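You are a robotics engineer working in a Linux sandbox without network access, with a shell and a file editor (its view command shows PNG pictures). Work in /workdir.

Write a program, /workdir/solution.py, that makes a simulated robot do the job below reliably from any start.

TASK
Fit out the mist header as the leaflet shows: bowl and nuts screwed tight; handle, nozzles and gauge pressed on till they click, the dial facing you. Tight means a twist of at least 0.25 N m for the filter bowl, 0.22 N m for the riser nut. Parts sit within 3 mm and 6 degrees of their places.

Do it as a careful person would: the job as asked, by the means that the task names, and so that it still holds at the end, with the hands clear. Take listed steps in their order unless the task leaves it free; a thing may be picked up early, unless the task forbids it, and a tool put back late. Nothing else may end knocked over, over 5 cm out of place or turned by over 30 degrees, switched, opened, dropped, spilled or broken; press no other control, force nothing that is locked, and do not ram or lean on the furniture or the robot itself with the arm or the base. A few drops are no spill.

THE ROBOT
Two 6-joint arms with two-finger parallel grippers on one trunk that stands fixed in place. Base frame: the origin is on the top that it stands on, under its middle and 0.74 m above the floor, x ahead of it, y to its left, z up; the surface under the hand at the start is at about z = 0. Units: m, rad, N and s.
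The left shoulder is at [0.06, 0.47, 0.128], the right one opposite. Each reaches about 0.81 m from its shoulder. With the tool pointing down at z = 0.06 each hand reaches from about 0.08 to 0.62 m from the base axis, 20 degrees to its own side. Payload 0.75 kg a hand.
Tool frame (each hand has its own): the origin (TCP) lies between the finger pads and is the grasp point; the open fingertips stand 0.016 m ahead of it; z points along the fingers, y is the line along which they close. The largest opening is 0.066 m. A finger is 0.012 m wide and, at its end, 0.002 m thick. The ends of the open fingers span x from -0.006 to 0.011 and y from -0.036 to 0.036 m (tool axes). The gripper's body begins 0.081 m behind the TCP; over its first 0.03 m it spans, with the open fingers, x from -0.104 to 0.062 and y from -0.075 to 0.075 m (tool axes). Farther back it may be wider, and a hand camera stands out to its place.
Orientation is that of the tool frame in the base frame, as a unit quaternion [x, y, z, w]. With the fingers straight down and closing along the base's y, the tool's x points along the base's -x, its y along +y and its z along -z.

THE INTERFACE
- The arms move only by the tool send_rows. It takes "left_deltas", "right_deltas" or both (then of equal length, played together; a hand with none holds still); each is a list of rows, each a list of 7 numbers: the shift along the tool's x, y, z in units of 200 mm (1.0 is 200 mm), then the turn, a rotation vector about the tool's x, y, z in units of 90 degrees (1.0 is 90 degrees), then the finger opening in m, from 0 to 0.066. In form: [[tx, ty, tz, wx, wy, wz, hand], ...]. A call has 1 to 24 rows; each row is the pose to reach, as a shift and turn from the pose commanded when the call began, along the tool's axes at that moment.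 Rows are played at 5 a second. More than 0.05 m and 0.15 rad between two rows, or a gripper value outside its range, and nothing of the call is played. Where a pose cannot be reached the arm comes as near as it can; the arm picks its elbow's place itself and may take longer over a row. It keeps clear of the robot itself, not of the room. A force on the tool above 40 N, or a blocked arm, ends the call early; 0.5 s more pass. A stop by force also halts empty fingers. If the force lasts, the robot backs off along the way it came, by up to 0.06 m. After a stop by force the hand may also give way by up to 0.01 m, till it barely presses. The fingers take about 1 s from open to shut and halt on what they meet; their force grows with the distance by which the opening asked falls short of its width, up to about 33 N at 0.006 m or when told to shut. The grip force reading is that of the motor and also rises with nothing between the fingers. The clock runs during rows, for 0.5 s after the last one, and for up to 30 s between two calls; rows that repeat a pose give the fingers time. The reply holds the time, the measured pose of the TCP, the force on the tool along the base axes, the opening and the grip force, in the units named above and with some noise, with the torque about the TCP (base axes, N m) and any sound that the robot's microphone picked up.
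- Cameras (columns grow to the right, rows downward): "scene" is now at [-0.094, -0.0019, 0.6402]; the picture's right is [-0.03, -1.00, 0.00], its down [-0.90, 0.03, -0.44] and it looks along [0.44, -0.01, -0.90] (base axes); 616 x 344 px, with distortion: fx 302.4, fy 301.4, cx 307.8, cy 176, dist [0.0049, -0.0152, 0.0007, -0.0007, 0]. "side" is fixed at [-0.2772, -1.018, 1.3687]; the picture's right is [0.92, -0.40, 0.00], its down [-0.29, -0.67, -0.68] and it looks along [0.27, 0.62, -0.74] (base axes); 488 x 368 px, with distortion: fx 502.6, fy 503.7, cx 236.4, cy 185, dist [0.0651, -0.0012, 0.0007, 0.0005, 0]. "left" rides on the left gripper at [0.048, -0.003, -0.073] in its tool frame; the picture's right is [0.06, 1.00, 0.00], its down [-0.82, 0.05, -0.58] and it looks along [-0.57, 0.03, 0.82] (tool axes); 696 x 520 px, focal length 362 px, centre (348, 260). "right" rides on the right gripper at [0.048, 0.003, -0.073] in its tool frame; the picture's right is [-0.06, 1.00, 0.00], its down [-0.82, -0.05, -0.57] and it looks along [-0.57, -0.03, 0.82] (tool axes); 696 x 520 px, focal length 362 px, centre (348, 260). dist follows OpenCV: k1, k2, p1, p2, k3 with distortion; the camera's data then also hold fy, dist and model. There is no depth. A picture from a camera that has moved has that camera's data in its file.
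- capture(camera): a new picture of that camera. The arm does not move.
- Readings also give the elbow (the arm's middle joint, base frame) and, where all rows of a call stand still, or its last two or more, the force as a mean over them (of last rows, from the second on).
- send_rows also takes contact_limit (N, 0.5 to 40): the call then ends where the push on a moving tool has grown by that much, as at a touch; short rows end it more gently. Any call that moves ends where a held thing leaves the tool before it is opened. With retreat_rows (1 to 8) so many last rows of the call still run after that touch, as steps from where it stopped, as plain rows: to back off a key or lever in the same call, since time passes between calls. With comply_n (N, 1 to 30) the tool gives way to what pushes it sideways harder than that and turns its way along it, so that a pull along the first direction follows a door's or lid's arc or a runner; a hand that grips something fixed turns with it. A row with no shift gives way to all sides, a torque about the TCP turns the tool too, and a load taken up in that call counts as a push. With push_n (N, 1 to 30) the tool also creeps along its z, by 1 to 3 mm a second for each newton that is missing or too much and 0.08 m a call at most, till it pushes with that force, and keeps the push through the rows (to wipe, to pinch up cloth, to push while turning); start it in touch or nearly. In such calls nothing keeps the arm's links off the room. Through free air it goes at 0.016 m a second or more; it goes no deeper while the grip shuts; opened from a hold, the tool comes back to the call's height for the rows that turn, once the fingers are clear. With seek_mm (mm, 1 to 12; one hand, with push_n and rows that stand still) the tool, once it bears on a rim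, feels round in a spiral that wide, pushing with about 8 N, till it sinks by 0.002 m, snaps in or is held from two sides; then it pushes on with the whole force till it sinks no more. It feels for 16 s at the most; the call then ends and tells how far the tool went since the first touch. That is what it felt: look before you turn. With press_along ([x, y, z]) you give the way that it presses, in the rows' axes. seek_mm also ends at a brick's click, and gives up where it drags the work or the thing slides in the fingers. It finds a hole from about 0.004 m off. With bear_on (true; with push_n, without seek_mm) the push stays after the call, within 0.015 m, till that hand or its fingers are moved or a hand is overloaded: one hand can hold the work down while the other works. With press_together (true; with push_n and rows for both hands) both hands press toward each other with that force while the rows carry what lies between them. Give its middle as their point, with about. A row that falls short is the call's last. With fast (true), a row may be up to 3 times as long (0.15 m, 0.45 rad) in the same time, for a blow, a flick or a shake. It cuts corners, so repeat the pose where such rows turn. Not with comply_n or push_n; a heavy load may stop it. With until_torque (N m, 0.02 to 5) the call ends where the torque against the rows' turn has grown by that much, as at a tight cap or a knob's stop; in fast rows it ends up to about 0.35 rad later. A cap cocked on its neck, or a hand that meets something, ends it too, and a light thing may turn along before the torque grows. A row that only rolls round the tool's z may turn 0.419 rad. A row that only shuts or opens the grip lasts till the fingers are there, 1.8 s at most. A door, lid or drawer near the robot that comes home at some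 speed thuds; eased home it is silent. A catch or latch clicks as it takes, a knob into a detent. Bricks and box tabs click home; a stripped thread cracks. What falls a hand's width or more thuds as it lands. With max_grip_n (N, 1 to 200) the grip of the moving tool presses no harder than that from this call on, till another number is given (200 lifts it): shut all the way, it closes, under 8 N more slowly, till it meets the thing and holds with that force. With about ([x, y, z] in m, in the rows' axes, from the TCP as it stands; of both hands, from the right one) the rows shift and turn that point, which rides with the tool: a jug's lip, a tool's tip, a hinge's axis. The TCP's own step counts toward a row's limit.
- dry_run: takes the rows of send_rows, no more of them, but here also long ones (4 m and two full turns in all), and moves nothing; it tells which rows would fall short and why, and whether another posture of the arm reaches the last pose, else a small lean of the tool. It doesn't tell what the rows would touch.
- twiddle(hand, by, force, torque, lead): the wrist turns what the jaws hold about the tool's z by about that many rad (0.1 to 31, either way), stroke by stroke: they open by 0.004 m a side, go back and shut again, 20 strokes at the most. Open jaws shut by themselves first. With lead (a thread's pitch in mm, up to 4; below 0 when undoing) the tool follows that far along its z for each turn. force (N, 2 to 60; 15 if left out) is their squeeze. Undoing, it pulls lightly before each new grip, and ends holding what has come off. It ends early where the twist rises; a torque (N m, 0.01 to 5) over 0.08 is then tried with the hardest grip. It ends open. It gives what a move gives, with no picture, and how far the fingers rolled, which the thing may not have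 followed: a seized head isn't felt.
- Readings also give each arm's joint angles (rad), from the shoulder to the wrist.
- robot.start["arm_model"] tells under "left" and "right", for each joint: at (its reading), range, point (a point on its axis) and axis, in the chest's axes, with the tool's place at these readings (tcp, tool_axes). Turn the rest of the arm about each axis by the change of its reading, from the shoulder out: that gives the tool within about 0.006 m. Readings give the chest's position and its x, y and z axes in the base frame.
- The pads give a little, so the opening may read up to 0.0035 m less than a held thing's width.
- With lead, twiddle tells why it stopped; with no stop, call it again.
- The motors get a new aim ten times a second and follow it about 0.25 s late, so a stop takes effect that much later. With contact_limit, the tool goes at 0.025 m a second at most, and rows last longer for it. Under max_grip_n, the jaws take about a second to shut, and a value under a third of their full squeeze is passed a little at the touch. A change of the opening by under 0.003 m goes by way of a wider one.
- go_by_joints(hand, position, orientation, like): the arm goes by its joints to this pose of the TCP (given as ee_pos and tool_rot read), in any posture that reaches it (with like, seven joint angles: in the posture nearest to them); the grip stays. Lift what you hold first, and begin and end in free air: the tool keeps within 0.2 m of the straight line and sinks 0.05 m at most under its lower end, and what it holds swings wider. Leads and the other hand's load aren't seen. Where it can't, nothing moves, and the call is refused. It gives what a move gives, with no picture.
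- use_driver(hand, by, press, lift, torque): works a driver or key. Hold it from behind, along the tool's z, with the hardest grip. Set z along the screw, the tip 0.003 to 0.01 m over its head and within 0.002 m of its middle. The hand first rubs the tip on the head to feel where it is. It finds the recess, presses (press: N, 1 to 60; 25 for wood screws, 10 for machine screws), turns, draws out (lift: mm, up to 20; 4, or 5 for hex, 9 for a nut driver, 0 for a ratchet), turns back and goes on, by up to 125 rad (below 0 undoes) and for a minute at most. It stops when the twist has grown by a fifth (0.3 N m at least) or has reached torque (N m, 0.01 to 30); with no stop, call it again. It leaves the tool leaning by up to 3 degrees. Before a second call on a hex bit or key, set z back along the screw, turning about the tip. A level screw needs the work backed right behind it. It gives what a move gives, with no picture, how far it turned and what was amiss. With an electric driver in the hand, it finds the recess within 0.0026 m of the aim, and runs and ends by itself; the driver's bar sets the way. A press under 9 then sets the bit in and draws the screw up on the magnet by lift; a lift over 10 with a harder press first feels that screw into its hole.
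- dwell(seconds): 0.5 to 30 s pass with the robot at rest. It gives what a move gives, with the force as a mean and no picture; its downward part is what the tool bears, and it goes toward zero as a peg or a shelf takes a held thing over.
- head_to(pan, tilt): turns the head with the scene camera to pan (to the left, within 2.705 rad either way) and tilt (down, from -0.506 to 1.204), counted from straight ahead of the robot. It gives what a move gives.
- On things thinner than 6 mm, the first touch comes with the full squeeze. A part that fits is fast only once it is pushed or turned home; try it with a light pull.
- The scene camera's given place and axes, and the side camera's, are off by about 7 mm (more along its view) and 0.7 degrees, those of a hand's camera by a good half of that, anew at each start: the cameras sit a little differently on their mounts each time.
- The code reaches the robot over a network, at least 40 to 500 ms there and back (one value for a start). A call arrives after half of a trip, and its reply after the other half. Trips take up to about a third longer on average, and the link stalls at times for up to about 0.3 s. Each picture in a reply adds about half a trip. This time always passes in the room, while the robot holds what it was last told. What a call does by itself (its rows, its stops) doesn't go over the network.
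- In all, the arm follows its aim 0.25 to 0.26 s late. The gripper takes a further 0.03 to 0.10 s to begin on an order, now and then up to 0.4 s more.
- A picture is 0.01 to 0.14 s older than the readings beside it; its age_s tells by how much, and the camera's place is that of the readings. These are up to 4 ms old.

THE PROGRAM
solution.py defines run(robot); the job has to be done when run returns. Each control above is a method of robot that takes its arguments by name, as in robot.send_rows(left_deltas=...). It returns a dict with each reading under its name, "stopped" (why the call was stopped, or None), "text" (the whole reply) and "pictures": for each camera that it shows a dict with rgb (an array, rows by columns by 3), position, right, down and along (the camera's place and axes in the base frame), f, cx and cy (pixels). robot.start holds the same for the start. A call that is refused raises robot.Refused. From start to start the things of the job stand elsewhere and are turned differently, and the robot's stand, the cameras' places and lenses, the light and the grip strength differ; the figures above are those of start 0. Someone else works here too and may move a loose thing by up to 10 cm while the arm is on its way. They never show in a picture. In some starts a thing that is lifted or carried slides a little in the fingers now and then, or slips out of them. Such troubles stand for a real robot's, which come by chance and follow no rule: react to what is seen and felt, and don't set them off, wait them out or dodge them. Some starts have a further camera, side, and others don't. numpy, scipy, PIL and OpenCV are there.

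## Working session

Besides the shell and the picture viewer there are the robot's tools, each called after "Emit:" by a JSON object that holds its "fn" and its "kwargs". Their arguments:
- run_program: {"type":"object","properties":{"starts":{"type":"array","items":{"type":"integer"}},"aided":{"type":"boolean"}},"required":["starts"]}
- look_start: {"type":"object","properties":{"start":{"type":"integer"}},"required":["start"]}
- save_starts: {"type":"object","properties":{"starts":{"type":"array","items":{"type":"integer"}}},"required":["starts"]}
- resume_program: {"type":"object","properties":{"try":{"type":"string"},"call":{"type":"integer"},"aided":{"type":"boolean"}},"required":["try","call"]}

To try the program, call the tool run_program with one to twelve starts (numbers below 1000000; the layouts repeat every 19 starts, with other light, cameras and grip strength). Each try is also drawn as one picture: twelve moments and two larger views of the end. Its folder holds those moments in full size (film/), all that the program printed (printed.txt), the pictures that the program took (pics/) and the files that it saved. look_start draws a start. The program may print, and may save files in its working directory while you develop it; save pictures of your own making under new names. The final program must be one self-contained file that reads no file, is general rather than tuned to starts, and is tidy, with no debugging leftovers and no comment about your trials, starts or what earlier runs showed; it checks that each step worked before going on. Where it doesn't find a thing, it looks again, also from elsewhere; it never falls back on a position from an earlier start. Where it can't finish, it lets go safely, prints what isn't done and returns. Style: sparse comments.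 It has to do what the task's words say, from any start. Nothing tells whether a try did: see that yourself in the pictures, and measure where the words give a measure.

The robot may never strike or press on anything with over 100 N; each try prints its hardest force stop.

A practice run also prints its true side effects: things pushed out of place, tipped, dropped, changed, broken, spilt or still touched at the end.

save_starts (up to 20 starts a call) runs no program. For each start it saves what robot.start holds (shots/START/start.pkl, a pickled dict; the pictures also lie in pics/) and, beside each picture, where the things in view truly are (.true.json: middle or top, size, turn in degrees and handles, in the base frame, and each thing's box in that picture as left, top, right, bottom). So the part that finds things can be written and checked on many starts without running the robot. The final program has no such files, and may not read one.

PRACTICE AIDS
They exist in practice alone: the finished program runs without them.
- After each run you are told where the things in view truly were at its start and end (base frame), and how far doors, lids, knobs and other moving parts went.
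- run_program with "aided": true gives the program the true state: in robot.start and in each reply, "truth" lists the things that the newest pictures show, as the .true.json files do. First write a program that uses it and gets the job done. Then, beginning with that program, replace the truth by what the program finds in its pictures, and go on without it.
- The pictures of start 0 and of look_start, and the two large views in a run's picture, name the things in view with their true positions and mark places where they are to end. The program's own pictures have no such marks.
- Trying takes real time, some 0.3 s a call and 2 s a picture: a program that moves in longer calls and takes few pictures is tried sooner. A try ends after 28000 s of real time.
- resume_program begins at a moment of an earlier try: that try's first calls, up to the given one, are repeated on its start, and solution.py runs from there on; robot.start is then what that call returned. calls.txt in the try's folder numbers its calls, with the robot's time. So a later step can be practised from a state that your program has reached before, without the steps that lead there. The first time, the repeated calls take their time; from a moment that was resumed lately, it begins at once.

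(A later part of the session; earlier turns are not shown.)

View /workdir/view/a.png

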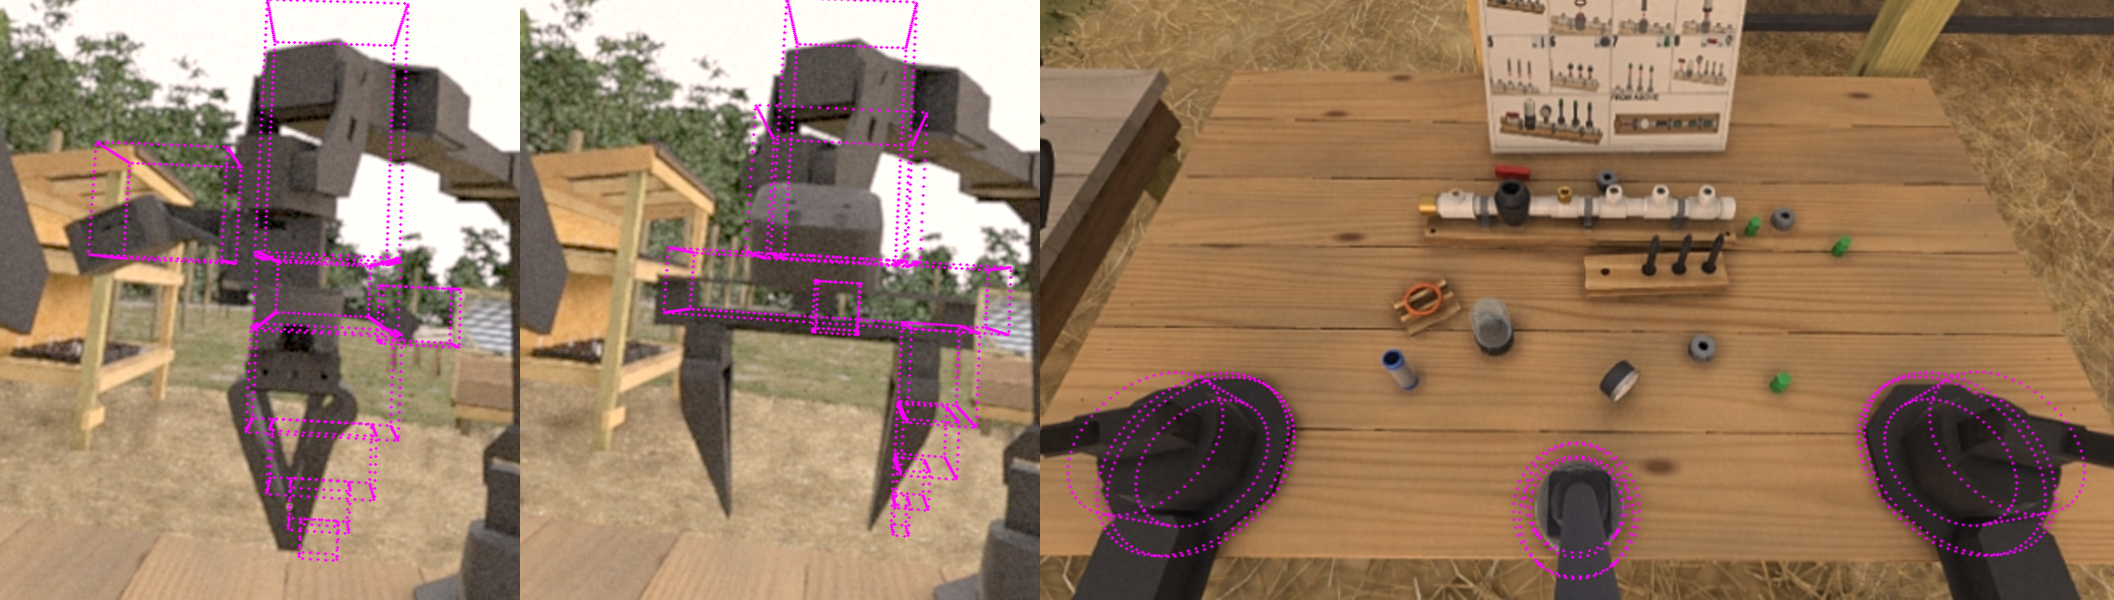

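```bash
cd /workdir && ls && cat build.py && cat src/a_geom.py src/b_shape.py src/c_parts.py
```

```text
Hs.pkl
__pycache__
ba0.pkl
ba0.py
body.py
build.py
bundle.py
calfing.py
calfing2.py
calhdr.py
calhdr2.py
calparts.py
dev.py
fing.pkl
fr.py
hdr.pkl
hdrviews.pkl
hdrviews.py
kin.pkl
kin1.py
kin2.py
kin3.py
mont.py
partviews.pkl
partviews.py
pics
runs
shots
sol.py
solution.py
src
start0
truth.py
view
viz.py
import glob,sys
src=''.join(open(f).read() for f in sorted(glob.glob('/workdir/src/*.py')))
open('/workdir/sol.py','w').write(src.rstrip()+'\n')
if len(sys.argv)>1: open('/workdir/solution.py','w').write(src.rstrip()+'\n')
"""Fits out the mist header: seal, screen, bowl, risers, nuts, nozzles, handle and gauge."""
import cv2
import numpy as np
from scipy.spatial.transform import Rotation

MM = 1e-3
DEG = np.pi / 180
X, Y, Z = np.eye(3)


# ---------------------------------------------------------------- geometry

def pose(at=(0, 0, 0), turn=(0, 0, 0)):
    """A 4 x 4 pose from a place and a rotation matrix or rotation vector."""
    turn = np.asarray(turn, float)
    out = np.eye(4)
    out[:3, :3] = turn if turn.ndim == 2 else cv2.Rodrigues(turn)[0]
    out[:3, 3] = at
    return out


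def inverse(frame):
    return pose(-frame[:3, :3].T @ frame[:3, 3], frame[:3, :3].T)


def carry(frame, points):
    return np.asarray(points, float) @ frame[:3, :3].T + frame[:3, 3]


def rotvec(frame):
    return Rotation.from_matrix(frame[:3, :3]).as_rotvec()


def unit(v):
    v = np.asarray(v, float)
    return v / np.maximum(np.linalg.norm(v, axis=-1, keepdims=True), 1e-12)


def norm(v):
    return np.linalg.norm(v, axis=-1)


def wrap(angle, period=2 * np.pi):
    return (angle + period / 2) % period - period / 2


def yaw_of(frame):
    return np.arctan2(frame[1, 0], frame[0, 0])


def upright(at, yaw=0.0):
    return pose(at, (0, 0, yaw))


def moved(frame, shift):
    return pose(frame[:3, 3] + shift, frame[:3, :3])


def twist(shift, turn, about):
    """The motion that turns about a point and then shifts."""
    out = pose(turn=turn)
    out[:3, 3] = about - out[:3, :3] @ about + shift
    return out


def between(a, b, share):
    step = rotvec(inverse(a) @ b) * share
    return pose(a[:3, 3] + share * (b[:3, 3] - a[:3, 3]), a[:3, :3] @ pose(turn=step)[:3, :3])


# ---------------------------------------------------------------- shapes

# Typical colours, in a light that shows the bench as "wood". No edge beside "any" is used.
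COLOURS = {
    "wood": (158, 118, 78), "white": (195, 188, 180), "bore": (70, 66, 62),
    "black": (45, 43, 44), "hole": (15, 14, 13), "grey": (100, 100, 104),
    "slate": (68, 66, 68), "brass": (160, 118, 45), "screw": (62, 52, 42),
    "green": (62, 135, 55), "leaf": (45, 105, 42), "red": (165, 50, 50), "wine": (125, 38, 36),
    "orange": (200, 95, 48), "blue": (55, 90, 165), "mesh": (105, 102, 100),
    "glass": (150, 138, 118), "steel": (140, 138, 136), "any": (0, 0, 0),
}
PAINT = {name: i for i, name in enumerate(COLOURS)}
PALETTE = np.array(list(COLOURS.values()), np.float32)
ALONG_X = np.array([[0, 0, 1], [1, 0, 0], [0, 1, 0]], float)
ALONG_Y = np.array([[0, 1, 0], [0, 0, 1], [1, 0, 0]], float)


class Shape:
    """A set of cylinders and boxes; each has a frame, half sizes, and paints for side and ends."""

    def __init__(self, frames=(), halves=(), boxy=(), paints=()):
        self.frames = np.array(frames, float).reshape(-1, 4, 4)
        self.halves = np.array(halves, float).reshape(-1, 3)
        self.boxy = np.array(boxy, bool)
        self.paints = np.array(paints, int).reshape(-1, 2)

    def __len__(self):
        return len(self.boxy)

    def __add__(self, other):
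        return Shape(*(np.concatenate(pair) for pair in zip(self.fields(), other.fields())))

    def fields(self):
        return self.frames, self.halves, self.boxy, self.paints

    def at(self, frame):
        return Shape(frame @ self.frames, self.halves, self.boxy, self.paints)

    def blank(self):
        return Shape(self.frames, self.halves, self.boxy, np.full_like(self.paints, PAINT["any"]))

    def cast(self, origin, rays, shrink=0.0):
        """How far each ray goes till it hits, the paint there, and which solid that is."""
        turn = self.frames[:, :3, :3]
        o = np.einsum("nij,ni->nj", turn, origin - self.frames[:, :3, 3])[:, None]
        d = rays @ turn + 1e-12
        half = np.maximum(self.halves - shrink, 1e-6)[:, None]
        middle, reach = -o / d, np.abs(half / d)
        enter, leave = middle - reach, middle + reach
        a = d[..., 0] ** 2 + d[..., 1] ** 2
        b = d[..., 0] * o[..., 0] + d[..., 1] * o[..., 1]
        root = b * b - a * (o[..., 0] ** 2 + o[..., 1] ** 2 - half[..., 0] ** 2)
        chord = np.where(root > 0, np.sqrt(np.abs(root)) / a, -1.0)
        boxy = self.boxy[:, None]
        side_in = np.where(boxy, np.maximum(enter[..., 0], enter[..., 1]), -b / a - chord)
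        side_out = np.where(boxy, np.minimum(leave[..., 0], leave[..., 1]), -b / a + chord)
        first = np.maximum(side_in, enter[..., 2])
        first[(first > np.minimum(side_out, leave[..., 2])) | (first < 0)] = np.inf
        solid, ray = first.argmin(0), np.arange(len(rays))
        depth = first[solid, ray]
        paint = self.paints[solid, (enter[solid, ray, 2] > side_in[solid, ray]).astype(int)]
        return depth, np.where(np.isfinite(depth), paint, PAINT["wood"]), solid

    def edges(self, eye, step):
        """Points on all rims, corners and outlines as seen from eye, their tangents and solids."""
        points, tangents, solids = [], [], []
        for i, (frame, half, boxy, paints) in enumerate(zip(*self.fields())):
            if (paints == PAINT["any"]).all():
                continue
            p, t = box_edges(half, step) if boxy else cylinder_edges(
                half, carry(inverse(frame), eye), step)
            points.append(carry(frame, p))
            tangents.append(t @ frame[:3, :3].T)
            solids.append(np.full(len(p), i))
        return np.concatenate(points), np.concatenate(tangents), np.concatenate(solids)

    def distance(self, points):
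        """The least distance from each point to the shape, below zero inside."""
        local = np.abs((points[None] - self.frames[:, None, :3, 3]) @ self.frames[:, :3, :3])
        out = local - self.halves[:, None]
        rounded = ~self.boxy
        out[rounded, :, 0] = norm(local[rounded, :, :2]) - self.halves[rounded, :1]
        out[rounded, :, 1] = -1.0
        return (norm(np.maximum(out, 0)) + np.minimum(out.max(-1), 0)).min(0)


def spread(half, step):
    count = max(int(2 * half / step), 1) if half > 0.4 * step else 0
    return (np.arange(count) + 0.5) / max(count, 1) * 2 * half - half


def box_edges(half, step):
    points, tangents = [], []
    for axis in np.eye(3):
        u, v = np.roll(axis, 1), np.roll(axis, 2)
        run = spread(half @ axis, step)[:, None] * axis
        for corner in (u + v, u - v, v - u, -u - v):
            points.append(run + corner * half)
            tangents.append(np.tile(axis, (len(run), 1)))
    return np.concatenate(points), np.concatenate(tangents)


def cylinder_edges(half, eye, step):
    radius, _, height = half
    angle = np.linspace(0, 2 * np.pi, max(int(2 * np.pi * radius / step), 8), endpoint=False)
    ring = np.stack([np.cos(angle), np.sin(angle), 0 * angle], 1)
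    ends = (height, -height) if height > 0.2 * MM else (height,)
    points = [ring * radius + end * Z for end in ends]
    tangents = [np.cross(Z, ring)] * len(ends)
    if norm(eye[:2]) > 1.02 * radius:
        run = spread(height, step)[:, None] * Z
        for side in (-1, 1):
            a = np.arctan2(eye[1], eye[0]) + side * np.arccos(radius / norm(eye[:2]))
            points.append(run + radius * np.array([np.cos(a), np.sin(a), 0]))
            tangents.append(np.tile(Z, (len(run), 1)))
    return np.concatenate(points), np.concatenate(tangents)


def solid(middle, turn, half, boxy, side, ends):
    return Shape([pose(np.array(middle) * MM, turn)], [np.array(half) * MM], [boxy],
                 [(PAINT[side], PAINT[ends or side])])


def post(radius, z0, z1, side, ends=None, x=0, y=0):
    """An upright cylinder; sizes in mm, as in the helpers below."""
    return solid((x, y, (z0 + z1) / 2), np.eye(3), (radius, radius, (z1 - z0) / 2), False, side, ends)


def disc(radius, z, paint, x=0, y=0):
    return post(radius, z - 0.05, z + 0.05, paint, x=x, y=y)


def pipe(radius, x0, x1, z, side, ends=None):
    return solid(((x0 + x1) / 2, 0, z), ALONG_X, (radius, radius, (x1 - x0) / 2), False, side, ends)


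def drum(radius, y0, y1, z, side, ends=None):
    return solid((0, (y0 + y1) / 2, z), ALONG_Y, (radius, radius, (y1 - y0) / 2), False, side, ends)


def block(low, high, side, ends=None):
    low, high = np.array(low, float), np.array(high, float)
    return solid((low + high) / 2, np.eye(3), (high - low) / 2, True, side, ends)


def joined(shapes):
    return sum(shapes, Shape())


# ---------------------------------------------------------------- the header and its parts

# The header's frame: origin on the bench under its middle, x along the pipe, y away from the robot.
VALVE_X, FILTER_X, GAUGE_X, STUB_XS, PIPE_Z = -190, -105, -25, (50, 120, 190), 42


def header_shape():
    solids = [
        block((-245, -45, 0), (245, 45, 18), "wood"), pipe(13.75, -222, 219, PIPE_Z, "white"),
        pipe(16.15, -247.5, -222, PIPE_Z, "brass"), pipe(16.65, 216.8, 237.8, PIPE_Z, "white"),
        pipe(19.2, VALVE_X - 25.2, VALVE_X + 25.2, PIPE_Z, "white"),
        post(12.75, PIPE_Z, 66.4, "white", x=VALVE_X),
        block((VALVE_X - 4, -2.8, 66.4), (VALVE_X + 4, 2.8, 78.5), "brass"),
        post(26.6, 18, 40, "any", x=FILTER_X), post(27.65, 40, 63.7, "black", x=FILTER_X),
        post(20.2, 63.7, 79.4, "black", x=FILTER_X), post(19.75, 63.7, 81.4, "black", x=FILTER_X),
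        disc(13.4, 81.4, "hole", x=FILTER_X), post(10.8, PIPE_Z, 75.5, "brass", x=GAUGE_X)]
    solids += [pipe(16.7, x - 20.1, x + 20.1, PIPE_Z, "white") for x in (GAUGE_X, *STUB_XS)]
    for x in STUB_XS:
        solids += [post(12.1, PIPE_Z, 76.3, "white", x=x), post(11.45, PIPE_Z, 79.55, "white", x=x),
                   disc(6.4, 79.55, "bore", x=x)]
    for x in (-149, 12, 155):
        solids += [pipe(15.2, x - 5.8, x + 5.8, PIPE_Z, "grey"),
                   block((x - 5.1, -25.4, 18), (x + 5.1, 25.4, 29.4), "slate")]
    solids += [disc(3.95, 18.3, "screw", x, y) for x in (-232.1, 232.1) for y in (-32.1, 32.1)]
    return joined(solids)


HEADER = header_shape()
```

```bash
cd /workdir && cat src/d_view.py src/e_fit.py
```

```text
# ---------------------------------------------------------------- pictures

# Brightness counts for less than hue, since shading changes it.
TONES = np.array([[0.35, 0.35, 0.35], [1.0, 0.0, -1.0], [-0.7, 1.4, -0.7]], np.float32)


class View:
    """A picture without distortion, its colours scaled to the bench, and its camera's pose."""

    def __init__(self, picture):
        rgb, self.f = picture["rgb"], float(picture["f"])
        self.centre = np.array([picture["cx"], picture["cy"]], float) - 0.5
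        if picture.get("dist") is not None:
            lens = [np.array([[self.f, 0, self.centre[0]], [0, fy, self.centre[1]], [0, 0, 1]])
                    for fy in (picture.get("fy", self.f), self.f)]
            rgb = cv2.undistort(rgb, lens[0], np.array(picture["dist"], float), None, lens[1])
        axes = np.array([picture[k] for k in ("right", "down", "along")], float).T
        self.camera = pose(picture["position"], Rotation.from_matrix(axes).as_matrix())
        self.rgb = rgb.astype(np.float32) * self.gain(rgb)
        self.tones = self.rgb @ TONES.T
        self.free = np.ones(rgb.shape[:2], bool)
        self.blurs = {}

    @staticmethod
    def gain(rgb):
        r, g, b = (cv2.blur(rgb, (5, 5))[::4, ::4].reshape(-1, 3).astype(np.float32) + 1).T
        woody = (r > 60) & (r > 1.15 * g) & (r < 1.7 * g) & (g > 1.15 * b) & (g < 2.1 * b)
        if woody.mean() < 0.03:
            return np.ones(3, np.float32)
        return PALETTE[PAINT["wood"]] / np.median([r[woody], g[woody], b[woody]], axis=1)

    @property
    def eye(self):
        return self.camera[:3, 3]

    def project(self, points):
        local = carry(inverse(self.camera), points)
        return self.centre + self.f * local[..., :2] / np.maximum(local[..., 2:], 1e-3)

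    def rays(self, pixels):
        flat = (np.asarray(pixels, float) - self.centre) / self.f
        return unit(np.concatenate([flat, np.ones_like(flat[..., :1])], -1)) @ self.camera[:3, :3].T

    def on_level(self, pixels, z):
        rays = self.rays(pixels)
        return self.eye + rays * (z - self.eye[2]) / np.minimum(rays[..., 2:], -0.02)

    def shows(self, pixels, border=3):
        rows, columns = self.free.shape
        u, v = np.round(np.moveaxis(np.clip(pixels, -9, 9999), -1, 0)).astype(int)
        inside = (u >= border) & (u < columns - border) & (v >= border) & (v < rows - border)
        return inside & self.free[np.clip(v, 0, rows - 1), np.clip(u, 0, columns - 1)]

    def sample(self, pixels, blur):
        if blur not in self.blurs:
            self.blurs[blur] = cv2.GaussianBlur(self.tones, (0, 0), blur)
        pixels = pixels.astype(np.float32)
        return cv2.remap(self.blurs[blur], pixels[..., 0], pixels[..., 1], cv2.INTER_LINEAR,
                         borderMode=cv2.BORDER_REPLICATE)


class Outline:
    """Points on the edges that a shape should show, with the change of colour across each."""

    def __init__(self, points, tangents, change):
        self.points, self.tangents, self.change = points, tangents, change

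    def __len__(self):
        return len(self.points)

    def at(self, frame):
        return Outline(carry(frame, self.points), self.tangents @ frame[:3, :3].T, self.change)

    def only(self, keep):
        return Outline(self.points[keep], self.tangents[keep], self.change[keep])

    def flat(self, view):
        pixels = view.project(self.points)
        along = unit(view.project(self.points + 1e-4 * self.tangents) - pixels)
        return pixels, along[:, ::-1] * (1, -1)


def outline(view, shape, around=Shape(), spacing=4.0):
    """The visible edges of shape, among the things around it."""
    step = spacing * norm(shape.frames[:, :3, 3] - view.eye).min() / view.f
    points, tangents, solids = shape.edges(view.eye, step)
    line = Outline(points, tangents, np.zeros((len(points), 3)))
    keep = view.shows(view.project(points))
    line, solids, world = line.only(keep), solids[keep], shape + around
    if len(line):
        away = line.points - view.eye
        keep = world.cast(view.eye, unit(away), 0.1 * MM)[0] > norm(away) - 0.3 * MM
        line, solids = line.only(keep), solids[keep]
    if len(line):
        pixels, normals = line.flat(view)
        hits = [world.cast(view.eye, view.rays(pixels + normals * k)) for k in (-2, -0.3, 0.3, 2)]
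        far_a, a, b, far_b = (hit[1] for hit in hits)
        line.change = (PALETTE[b] - PALETTE[a]) @ TONES.T
        keep = (a == far_a) & (b == far_b) & (a != PAINT["any"]) & (b != PAINT["any"])
        keep &= (norm(line.change) > 15) & ((hits[1][2] == solids) | (hits[2][2] == solids))
        line = line.only(keep)
    return line


def find_edges(view, line, reach):
    """Across each point: how far off the best edge of the right kind lies, and how clear it is."""
    pixels, normals = line.flat(view)
    offsets = np.arange(-reach - 1.5, reach + 1.6, 0.5)
    spots = pixels[:, None] + normals[:, None] * offsets[:, None]
    along = normals[:, None, ::-1] * (1, -1)
    colour = sum(view.sample(spots + k * along, 0.7) for k in (-1.2, 0, 1.2)) / 3
    slope = (colour[:, 4:] - colour[:, :-4]) / 2
    size = norm(line.change)[:, None]
    rise = np.einsum("nkc,nc->nk", slope, line.change / size)
    fitting = np.clip(rise / (norm(slope) + 1e-3), 0, 1) ** 2
    strength = np.minimum(rise / (0.2 * size), 1.0) * fitting
    offsets = offsets[2:-2]
    peak = np.zeros(rise.shape, bool)
    peak[:, 1:-1] = (rise[:, 1:-1] >= rise[:, :-2]) & (rise[:, 1:-1] > rise[:, 2:])
    worth = np.where(peak, strength * np.exp(-0.5 * (offsets / reach) ** 2), 0)
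    worth[~view.shows(spots[:, 2:-2], 1)] = 0
    best, n = np.clip(worth.argmax(1), 1, len(offsets) - 2), np.arange(len(line))
    before, top, after = (rise[n, best + k] for k in (-1, 0, 1))
    fine = np.clip(0.5 * (before - after) / np.minimum(before - 2 * top + after, -1e-6), -1, 1)
    clear = np.where(worth[n, best] > 0.1, strength[n, best], 0)
    return offsets[best] + 0.5 * fine, clear


def slopes(view, line, about):
    """How each edge point moves across its edge, per shift and per turn about a point."""
    _, normals = line.flat(view)
    local = carry(inverse(view.camera), line.points)
    depth = local[:, 2:]
    push = np.hstack([normals, -(normals * local[:, :2]).sum(1, keepdims=True) / depth])
    push = (view.f * push / depth) @ view.camera[:3, :3].T
    return np.hstack([push, np.cross(line.points - about, push)])


def slide(view, line, reach):
    """The shift in the picture, up to reach pixels, that lays the outline best on edges."""
    step = 2.0 if reach > 12 else 1.0
    line = line.only(slice(None, None, len(line) // 250 + 1))
    pixels, normals = line.flat(view)
    run = np.arange(-reach, reach + 0.1, step)
    shifts = np.stack(np.meshgrid(run, run), -1).reshape(-1, 2)
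    spots = pixels[:, None] + shifts
    across = 1.2 * step * normals[:, None]
    change = view.sample(spots + across, 0.7 * step) - view.sample(spots - across, 0.7 * step)
    size = norm(line.change)[:, None]
    rise = np.einsum("nkc,nc->nk", change, line.change / size)
    worth = np.clip(rise / (0.5 * size), 0, 1) * (rise / (norm(change) + 1e-3)) ** 4
    worth = np.where(view.shows(spots), worth, 0.2).mean(0)
    worth *= 1 - 0.15 * (norm(shifts) / reach) ** 2
    return shifts[worth.argmax()]


class Fit:
    """A pose fitted to a picture; share is the part of the outline that lies on edges."""

    def __init__(self, frame, share=0.0, count=0, weight=None):
        self.frame, self.share, self.count, self.weight = frame, share, count, weight

    def good(self, share=0.55, count=25):
        return self.share >= share and self.count >= count


def doubt(frame, shift, turn):
    """The weight of a guess that is good to so many mm and degrees along a frame's axes."""
    axes = np.kron(np.eye(2), frame[:3, :3])
    sigma = np.r_[np.ones(3) * shift * MM, np.ones(3) * turn * DEG]
    return axes @ np.diag(sigma ** -2) @ axes.T


def fit(view, trace, guess, weight, about=None, search=0, reaches=(6, 4, 2.5, 2)):
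    """Moves a pose till the outline trace(pose) lies on the picture's edges.

    The guess holds it back with weight, as a shift and a turn about the point about.
    """
    about = guess[:3, 3] if about is None else about
    pivot = carry(inverse(guess), about)
    frame, seen = guess, np.zeros((6, 6))
    for reach in (None,) * bool(search) + tuple(reaches):
        line = trace(frame)
        if len(line) < 8:
            return Fit(guess)
        if reach is None:
            offset = line.flat(view)[1] @ slide(view, line, search)
            clear, scale = np.ones(len(line)), 1e3
        else:
            (offset, clear), scale = find_edges(view, line, reach), 0.25 * reach + 0.2
        at = carry(frame, pivot)
        slope, step = slopes(view, line, at), np.zeros(6)
        strain = np.r_[at - about, rotvec(frame @ inverse(guess))]
        for soft in (3, 2, 1.5, 1, 1):
            trust = clear / (1 + ((offset - slope @ step) / (soft * scale)) ** 2) ** 2
            trust = trust / (max(scale, 1.0) if reach else 4.0) ** 2
            seen = slope.T @ (slope * trust[:, None])
            step = np.linalg.solve(seen + weight, slope.T @ (trust * offset) - weight @ strain)
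        frame = twist(step[:3], step[3:], at) @ frame
    on_edge = (np.abs(offset - slope @ step) < 1.2) & (clear > 0.25)
    return Fit(frame, on_edge.mean(), int(on_edge.sum()), seen)
```

```bash
cd /workdir && cat src/f_kin.py src/g_fingers.py src/h_find.py dev.py truth.py
```

```text
# ---------------------------------------------------------------- kinematics

class Chain:
    """The six joints of one arm, from robot.start["arm_model"], in the base frame."""

    def __init__(self, model, chest):
        self.used = [i for i, axis in enumerate(model["axis"]) if norm(axis) > 0.5]
        self.zero = np.array(model["at"])[self.used]
        self.limits = np.array(model["range"])[self.used]
        self.points = np.array(model["point"])[self.used] + chest
        self.axes = unit(np.array(model["axis"])[self.used])
        turn = Rotation.from_matrix(np.array(model["tool_axes"]).T).as_matrix()
        self.tool = pose(np.array(model["tcp"]) + chest, turn)

    def forward(self, joints):
        """The tool's pose, and each joint's point and axis."""
        frame, points, axes = np.eye(4), [], []
        for point, axis, angle in zip(self.points, self.axes, joints - self.zero):
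            points.append(carry(frame, point))
            axes.append(frame[:3, :3] @ axis)
            frame = frame @ twist(0, axis * angle, point)
        return frame @ self.tool, np.array(points), np.array(axes)

    def jacobian(self, joints):
        tool, points, axes = self.forward(joints)
        return tool, np.vstack([np.cross(axes, tool[:3, 3] - points).T, axes.T])

    def solve(self, goal, joints):
        """The joint angles for a pose, beginning at joints; None if it is out of reach."""
        for _ in range(40):
            tool, jacobian = self.jacobian(joints)
            miss = gap(tool, goal)
            if norm(miss[:3]) < 1e-5 and norm(miss[3:]) < 1e-4:
                return joints
            step = np.linalg.solve(jacobian.T @ jacobian + 1e-6 * np.eye(6), jacobian.T @ miss)
            joints = np.clip(joints + step / max(1, np.abs(step).max() / 0.4), *self.limits.T)
        return None


def gap(a, b):
    """The shift and turn from pose a to pose b, along the base axes."""
    return np.r_[b[:3, 3] - a[:3, 3], rotvec(b @ inverse(a))]


def tool_pose(reading, hand):
    return pose(reading[hand + "_ee_pos"], Rotation.from_quat(reading[hand + "_tool_rot"]).as_matrix())


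def nudged(frame, step):
    return twist(step[:3], step[3:], frame[:3, 3]) @ frame


class Misreading:
    """How far the tool truly lies from its reading, learnt from pictures of the header.

    The unknowns are offsets of the joints, of the arm's foot and of the tool.
    """

    def __init__(self, chain):
        self.chain = chain
        sigma = np.r_[np.array([1.0, 0.5, 0.7, 2.5, 2.5, 2.5]) * DEG, 10 * MM, 10 * MM, 4 * MM,
                      np.full(3, 1.5 * MM), np.full(2, 0.4 * DEG)]
        self.offsets, self.spread = np.zeros(len(sigma)), np.diag(sigma ** 2)
        self.rest = np.diag(np.r_[np.full(3, 0.9 * MM), np.full(3, 0.25 * DEG)] ** 2)

    def terms(self, joints):
        tool, jacobian = self.chain.jacobian(joints)
        axes = np.kron(np.eye(2), tool[:3, :3])
        return np.hstack([jacobian, np.eye(6)[:, :3], axes[:, :5]])

    def error(self, joints):
        return self.terms(joints) @ self.offsets

    def weight(self, joints):
        terms = self.terms(joints)
        return np.linalg.inv(terms @ self.spread @ terms.T + 2 * self.rest)

    def learn(self, joints, error, weight):
        terms = self.terms(joints)
        noise = self.rest + np.linalg.inv(weight + doubt(np.eye(4), 100, 30))
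        gain = self.spread @ terms.T @ np.linalg.inv(terms @ self.spread @ terms.T + noise)
        self.offsets = self.offsets + gain @ (error - terms @ self.offsets)
        self.spread = self.spread - gain @ terms @ self.spread


# ---------------------------------------------------------------- the fingers in the hand camera

# Corners of one finger's outline in mm, in tool axes; y counts from its pad.
TIP_NEAR, TIP_FAR = np.array([8.92, 0.18, 16.68]), np.array([-1.13, -0.14, 15.91])
BACK_NEAR, BACK_FAR = np.array([14.74, 15.57, -15.0]), np.array([-19.93, 5.12, -35.0])
FINGER = np.array([TIP_NEAR, (18.4, 25.2, -35), (18.4, 70, -35), (10, 70, -65),
                   (-27.3, 7.2, -55.4), TIP_FAR])


def finger_points(points, opening, side):
    return (points * MM + Y * opening / 2) * (1, side, 1)


def finger_outline(opening):
    points, tangents = [], []
    for side in (1, -1):
        for a, b, run in ((BACK_NEAR, TIP_NEAR, np.linspace(0, 0.95, 40)),
                          (TIP_NEAR, TIP_FAR, np.linspace(0.15, 0.85, 8)),
                          (TIP_FAR, BACK_FAR, np.linspace(0.04, 1, 40))):
            points.append(finger_points(a + run[:, None] * (b - a), opening, side))
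            tangents.append(np.tile(unit(b - a) * (side, 1, side), (len(run), 1)))
    change = (PALETTE[PAINT["black"]] - PALETTE[PAINT["wood"]]) @ TONES.T
    points = np.vstack(points)
    return Outline(points, np.vstack(tangents), np.tile(change, (len(points), 1)))


def hide_fingers(view, tool, opening):
    mask = np.zeros(view.free.shape, np.uint8)
    for side in (1, -1):
        corners = view.project(carry(tool, finger_points(FINGER, opening, side)))
        cv2.fillPoly(mask, [np.round(corners).astype(np.int32)], 1)
    view.free = cv2.dilate(mask, np.ones((7, 7), np.uint8)) == 0


# ---------------------------------------------------------------- finding things

def classes(view, blur=0.8):
    """For each pixel, how well its colour goes with each kind of surface, from 0 to 1."""
    r, g, b = np.moveaxis(cv2.GaussianBlur(view.rgb, (0, 0), blur) + 4, -1, 0)

    def above(value, low, high):
        return np.clip((value - low) / (high - low), 0, 1)

    green, blue = above(g / r, 1.05, 1.3), above(b / r, 1.3, 1.7)
    reddish = above(r / g, 1.6, 1.85)
    plain = above(r / b, 1.6, 1.3) * (1 - green) * (1 - blue)
    return {"green": green, "blue": blue, "plain": plain,
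            "red": reddish * above(g / b, 1.5, 1.25), "orange": reddish * above(g / b, 1.3, 1.55),
            "white": plain * above(g, 120, 150), "dark": above(r, 95, 70) * (1 - green),
            "wood": above(r / b, 1.4, 1.7) * (1 - reddish) * above(r, 55, 80)}


def spot_header(view):
    """The header's rough pose: a white bar on wood, with the dark filter head near one end."""
    cell, low, count = 3 * MM, np.array([-0.15, -0.7]), (300, 466)
    grid = np.stack(np.meshgrid(*map(np.arange, count), indexing="ij"), -1) * cell + low
    pixels = view.project(np.dstack([grid, np.full(count, 50 * MM)])).astype(np.float32)
    kinds = classes(view)
    flat = {k: cv2.remap(kinds[k], pixels, None, cv2.INTER_LINEAR) for k in ("white", "dark", "wood")}
    run = np.arange(-90, 91) * cell
    u, v = np.meshgrid(run, run, indexing="ij")
    best = (-1.0, None)
    for yaw in np.arange(-125, -54, 2.5) * DEG:
        x, y = (u * np.cos(yaw) + v * np.sin(yaw)) / MM, (v * np.cos(yaw) - u * np.sin(yaw)) / MM
        head = np.hypot(x - FILTER_X, y)
        areas = {"white": (np.abs(x - 10) < 222) & (np.abs(y) < 9) & (head > 34), "dark": head < 20,
                 "wood": (np.abs(x) < 262) & (np.abs(y) < 45) & (head > 45) & ((np.abs(y) > 30) | (x > 248))}
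        worth = sum(cv2.filter2D(flat[k], -1, (area / area.sum()).astype(np.float32),
                                 borderType=cv2.BORDER_CONSTANT) for k, area in areas.items())
        at = np.unravel_index(worth.argmax(), count)
        if worth[at] > best[0]:
            best = (worth[at], upright(np.r_[grid[at], 0], yaw))
    return best[1]


import numpy as np, pickle, os, cv2
from scipy.spatial.transform import Rotation as R
DOWN=R.from_quat([0,1,0,0])
def ori(yaw=0,tilt=0,roll=0):
    return R.from_euler('z',yaw,degrees=True)*R.from_euler('y',-tilt,degrees=True)*R.from_euler('x',roll,degrees=True)*DOWN
class Rec:
    def __init__(s,robot): s.r=robot; s.last=robot.start; s.shots=[]; s.calls=[]
    def call(s,name,**k):
        r=getattr(s.r,name)(**k)
        if 'left_ee_pos' in r: s.last=r
        s.calls.append((name,k,{a:b for a,b in r.items() if a!='pictures'}))
        return r
    def go(s,h,p,q):
        try:
            s.call('go_by_joints',hand=h,position=[float(v) for v in p],orientation=[float(v) for v in q.as_quat()]); return True
        except s.r.Refused as e:
            print('refused',h,np.round(p,3),e); return False
    def shot(s,cam,tag=''):
        r=s.call('capture',camera=cam)
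        d=dict(r['pictures'][cam]); d['cam']=cam; d['tag']=tag; d['state']={a:b for a,b in s.last.items() if a not in('pictures','text')}; d['truth']=r.get('truth')
        s.shots.append(d); return d
    def save(s):
        pickle.dump({'shots':s.shots,'calls':s.calls,'start':s.r.start},open('rec.pkl','wb'))
import json,glob
def truth(s):
    out=[]
    for f in sorted(glob.glob(f'/workdir/shots/{s}/pics/*.true.json')):
        for t in json.load(open(f))['things']:
            if not any(o['name']==t['name'] and o['centre']==t['centre'] for o in out): out.append(t)
    return out
if __name__=='__main__':
    import collections
    by=collections.defaultdict(list)
    for s in range(19):
        T=truth(s)
        for t in T: by[t['name']].append((s,t))
    for n,l in by.items():
        print(n,len(l),set(tuple(t['size']) for s,t in l),set(t['centre'][2] for s,t in l), set(k for s,t in l for k in t))
        print('   ',' '.join(f"{s}:({t['centre'][0]*1000:.0f},{t['centre'][1]*1000:.0f}"+(f",{t['yaw']:.0f})" if n in('valve handle','pressure gauge','fittings block','seal rest') else ')') for s,t in l if n!='riser'))
```

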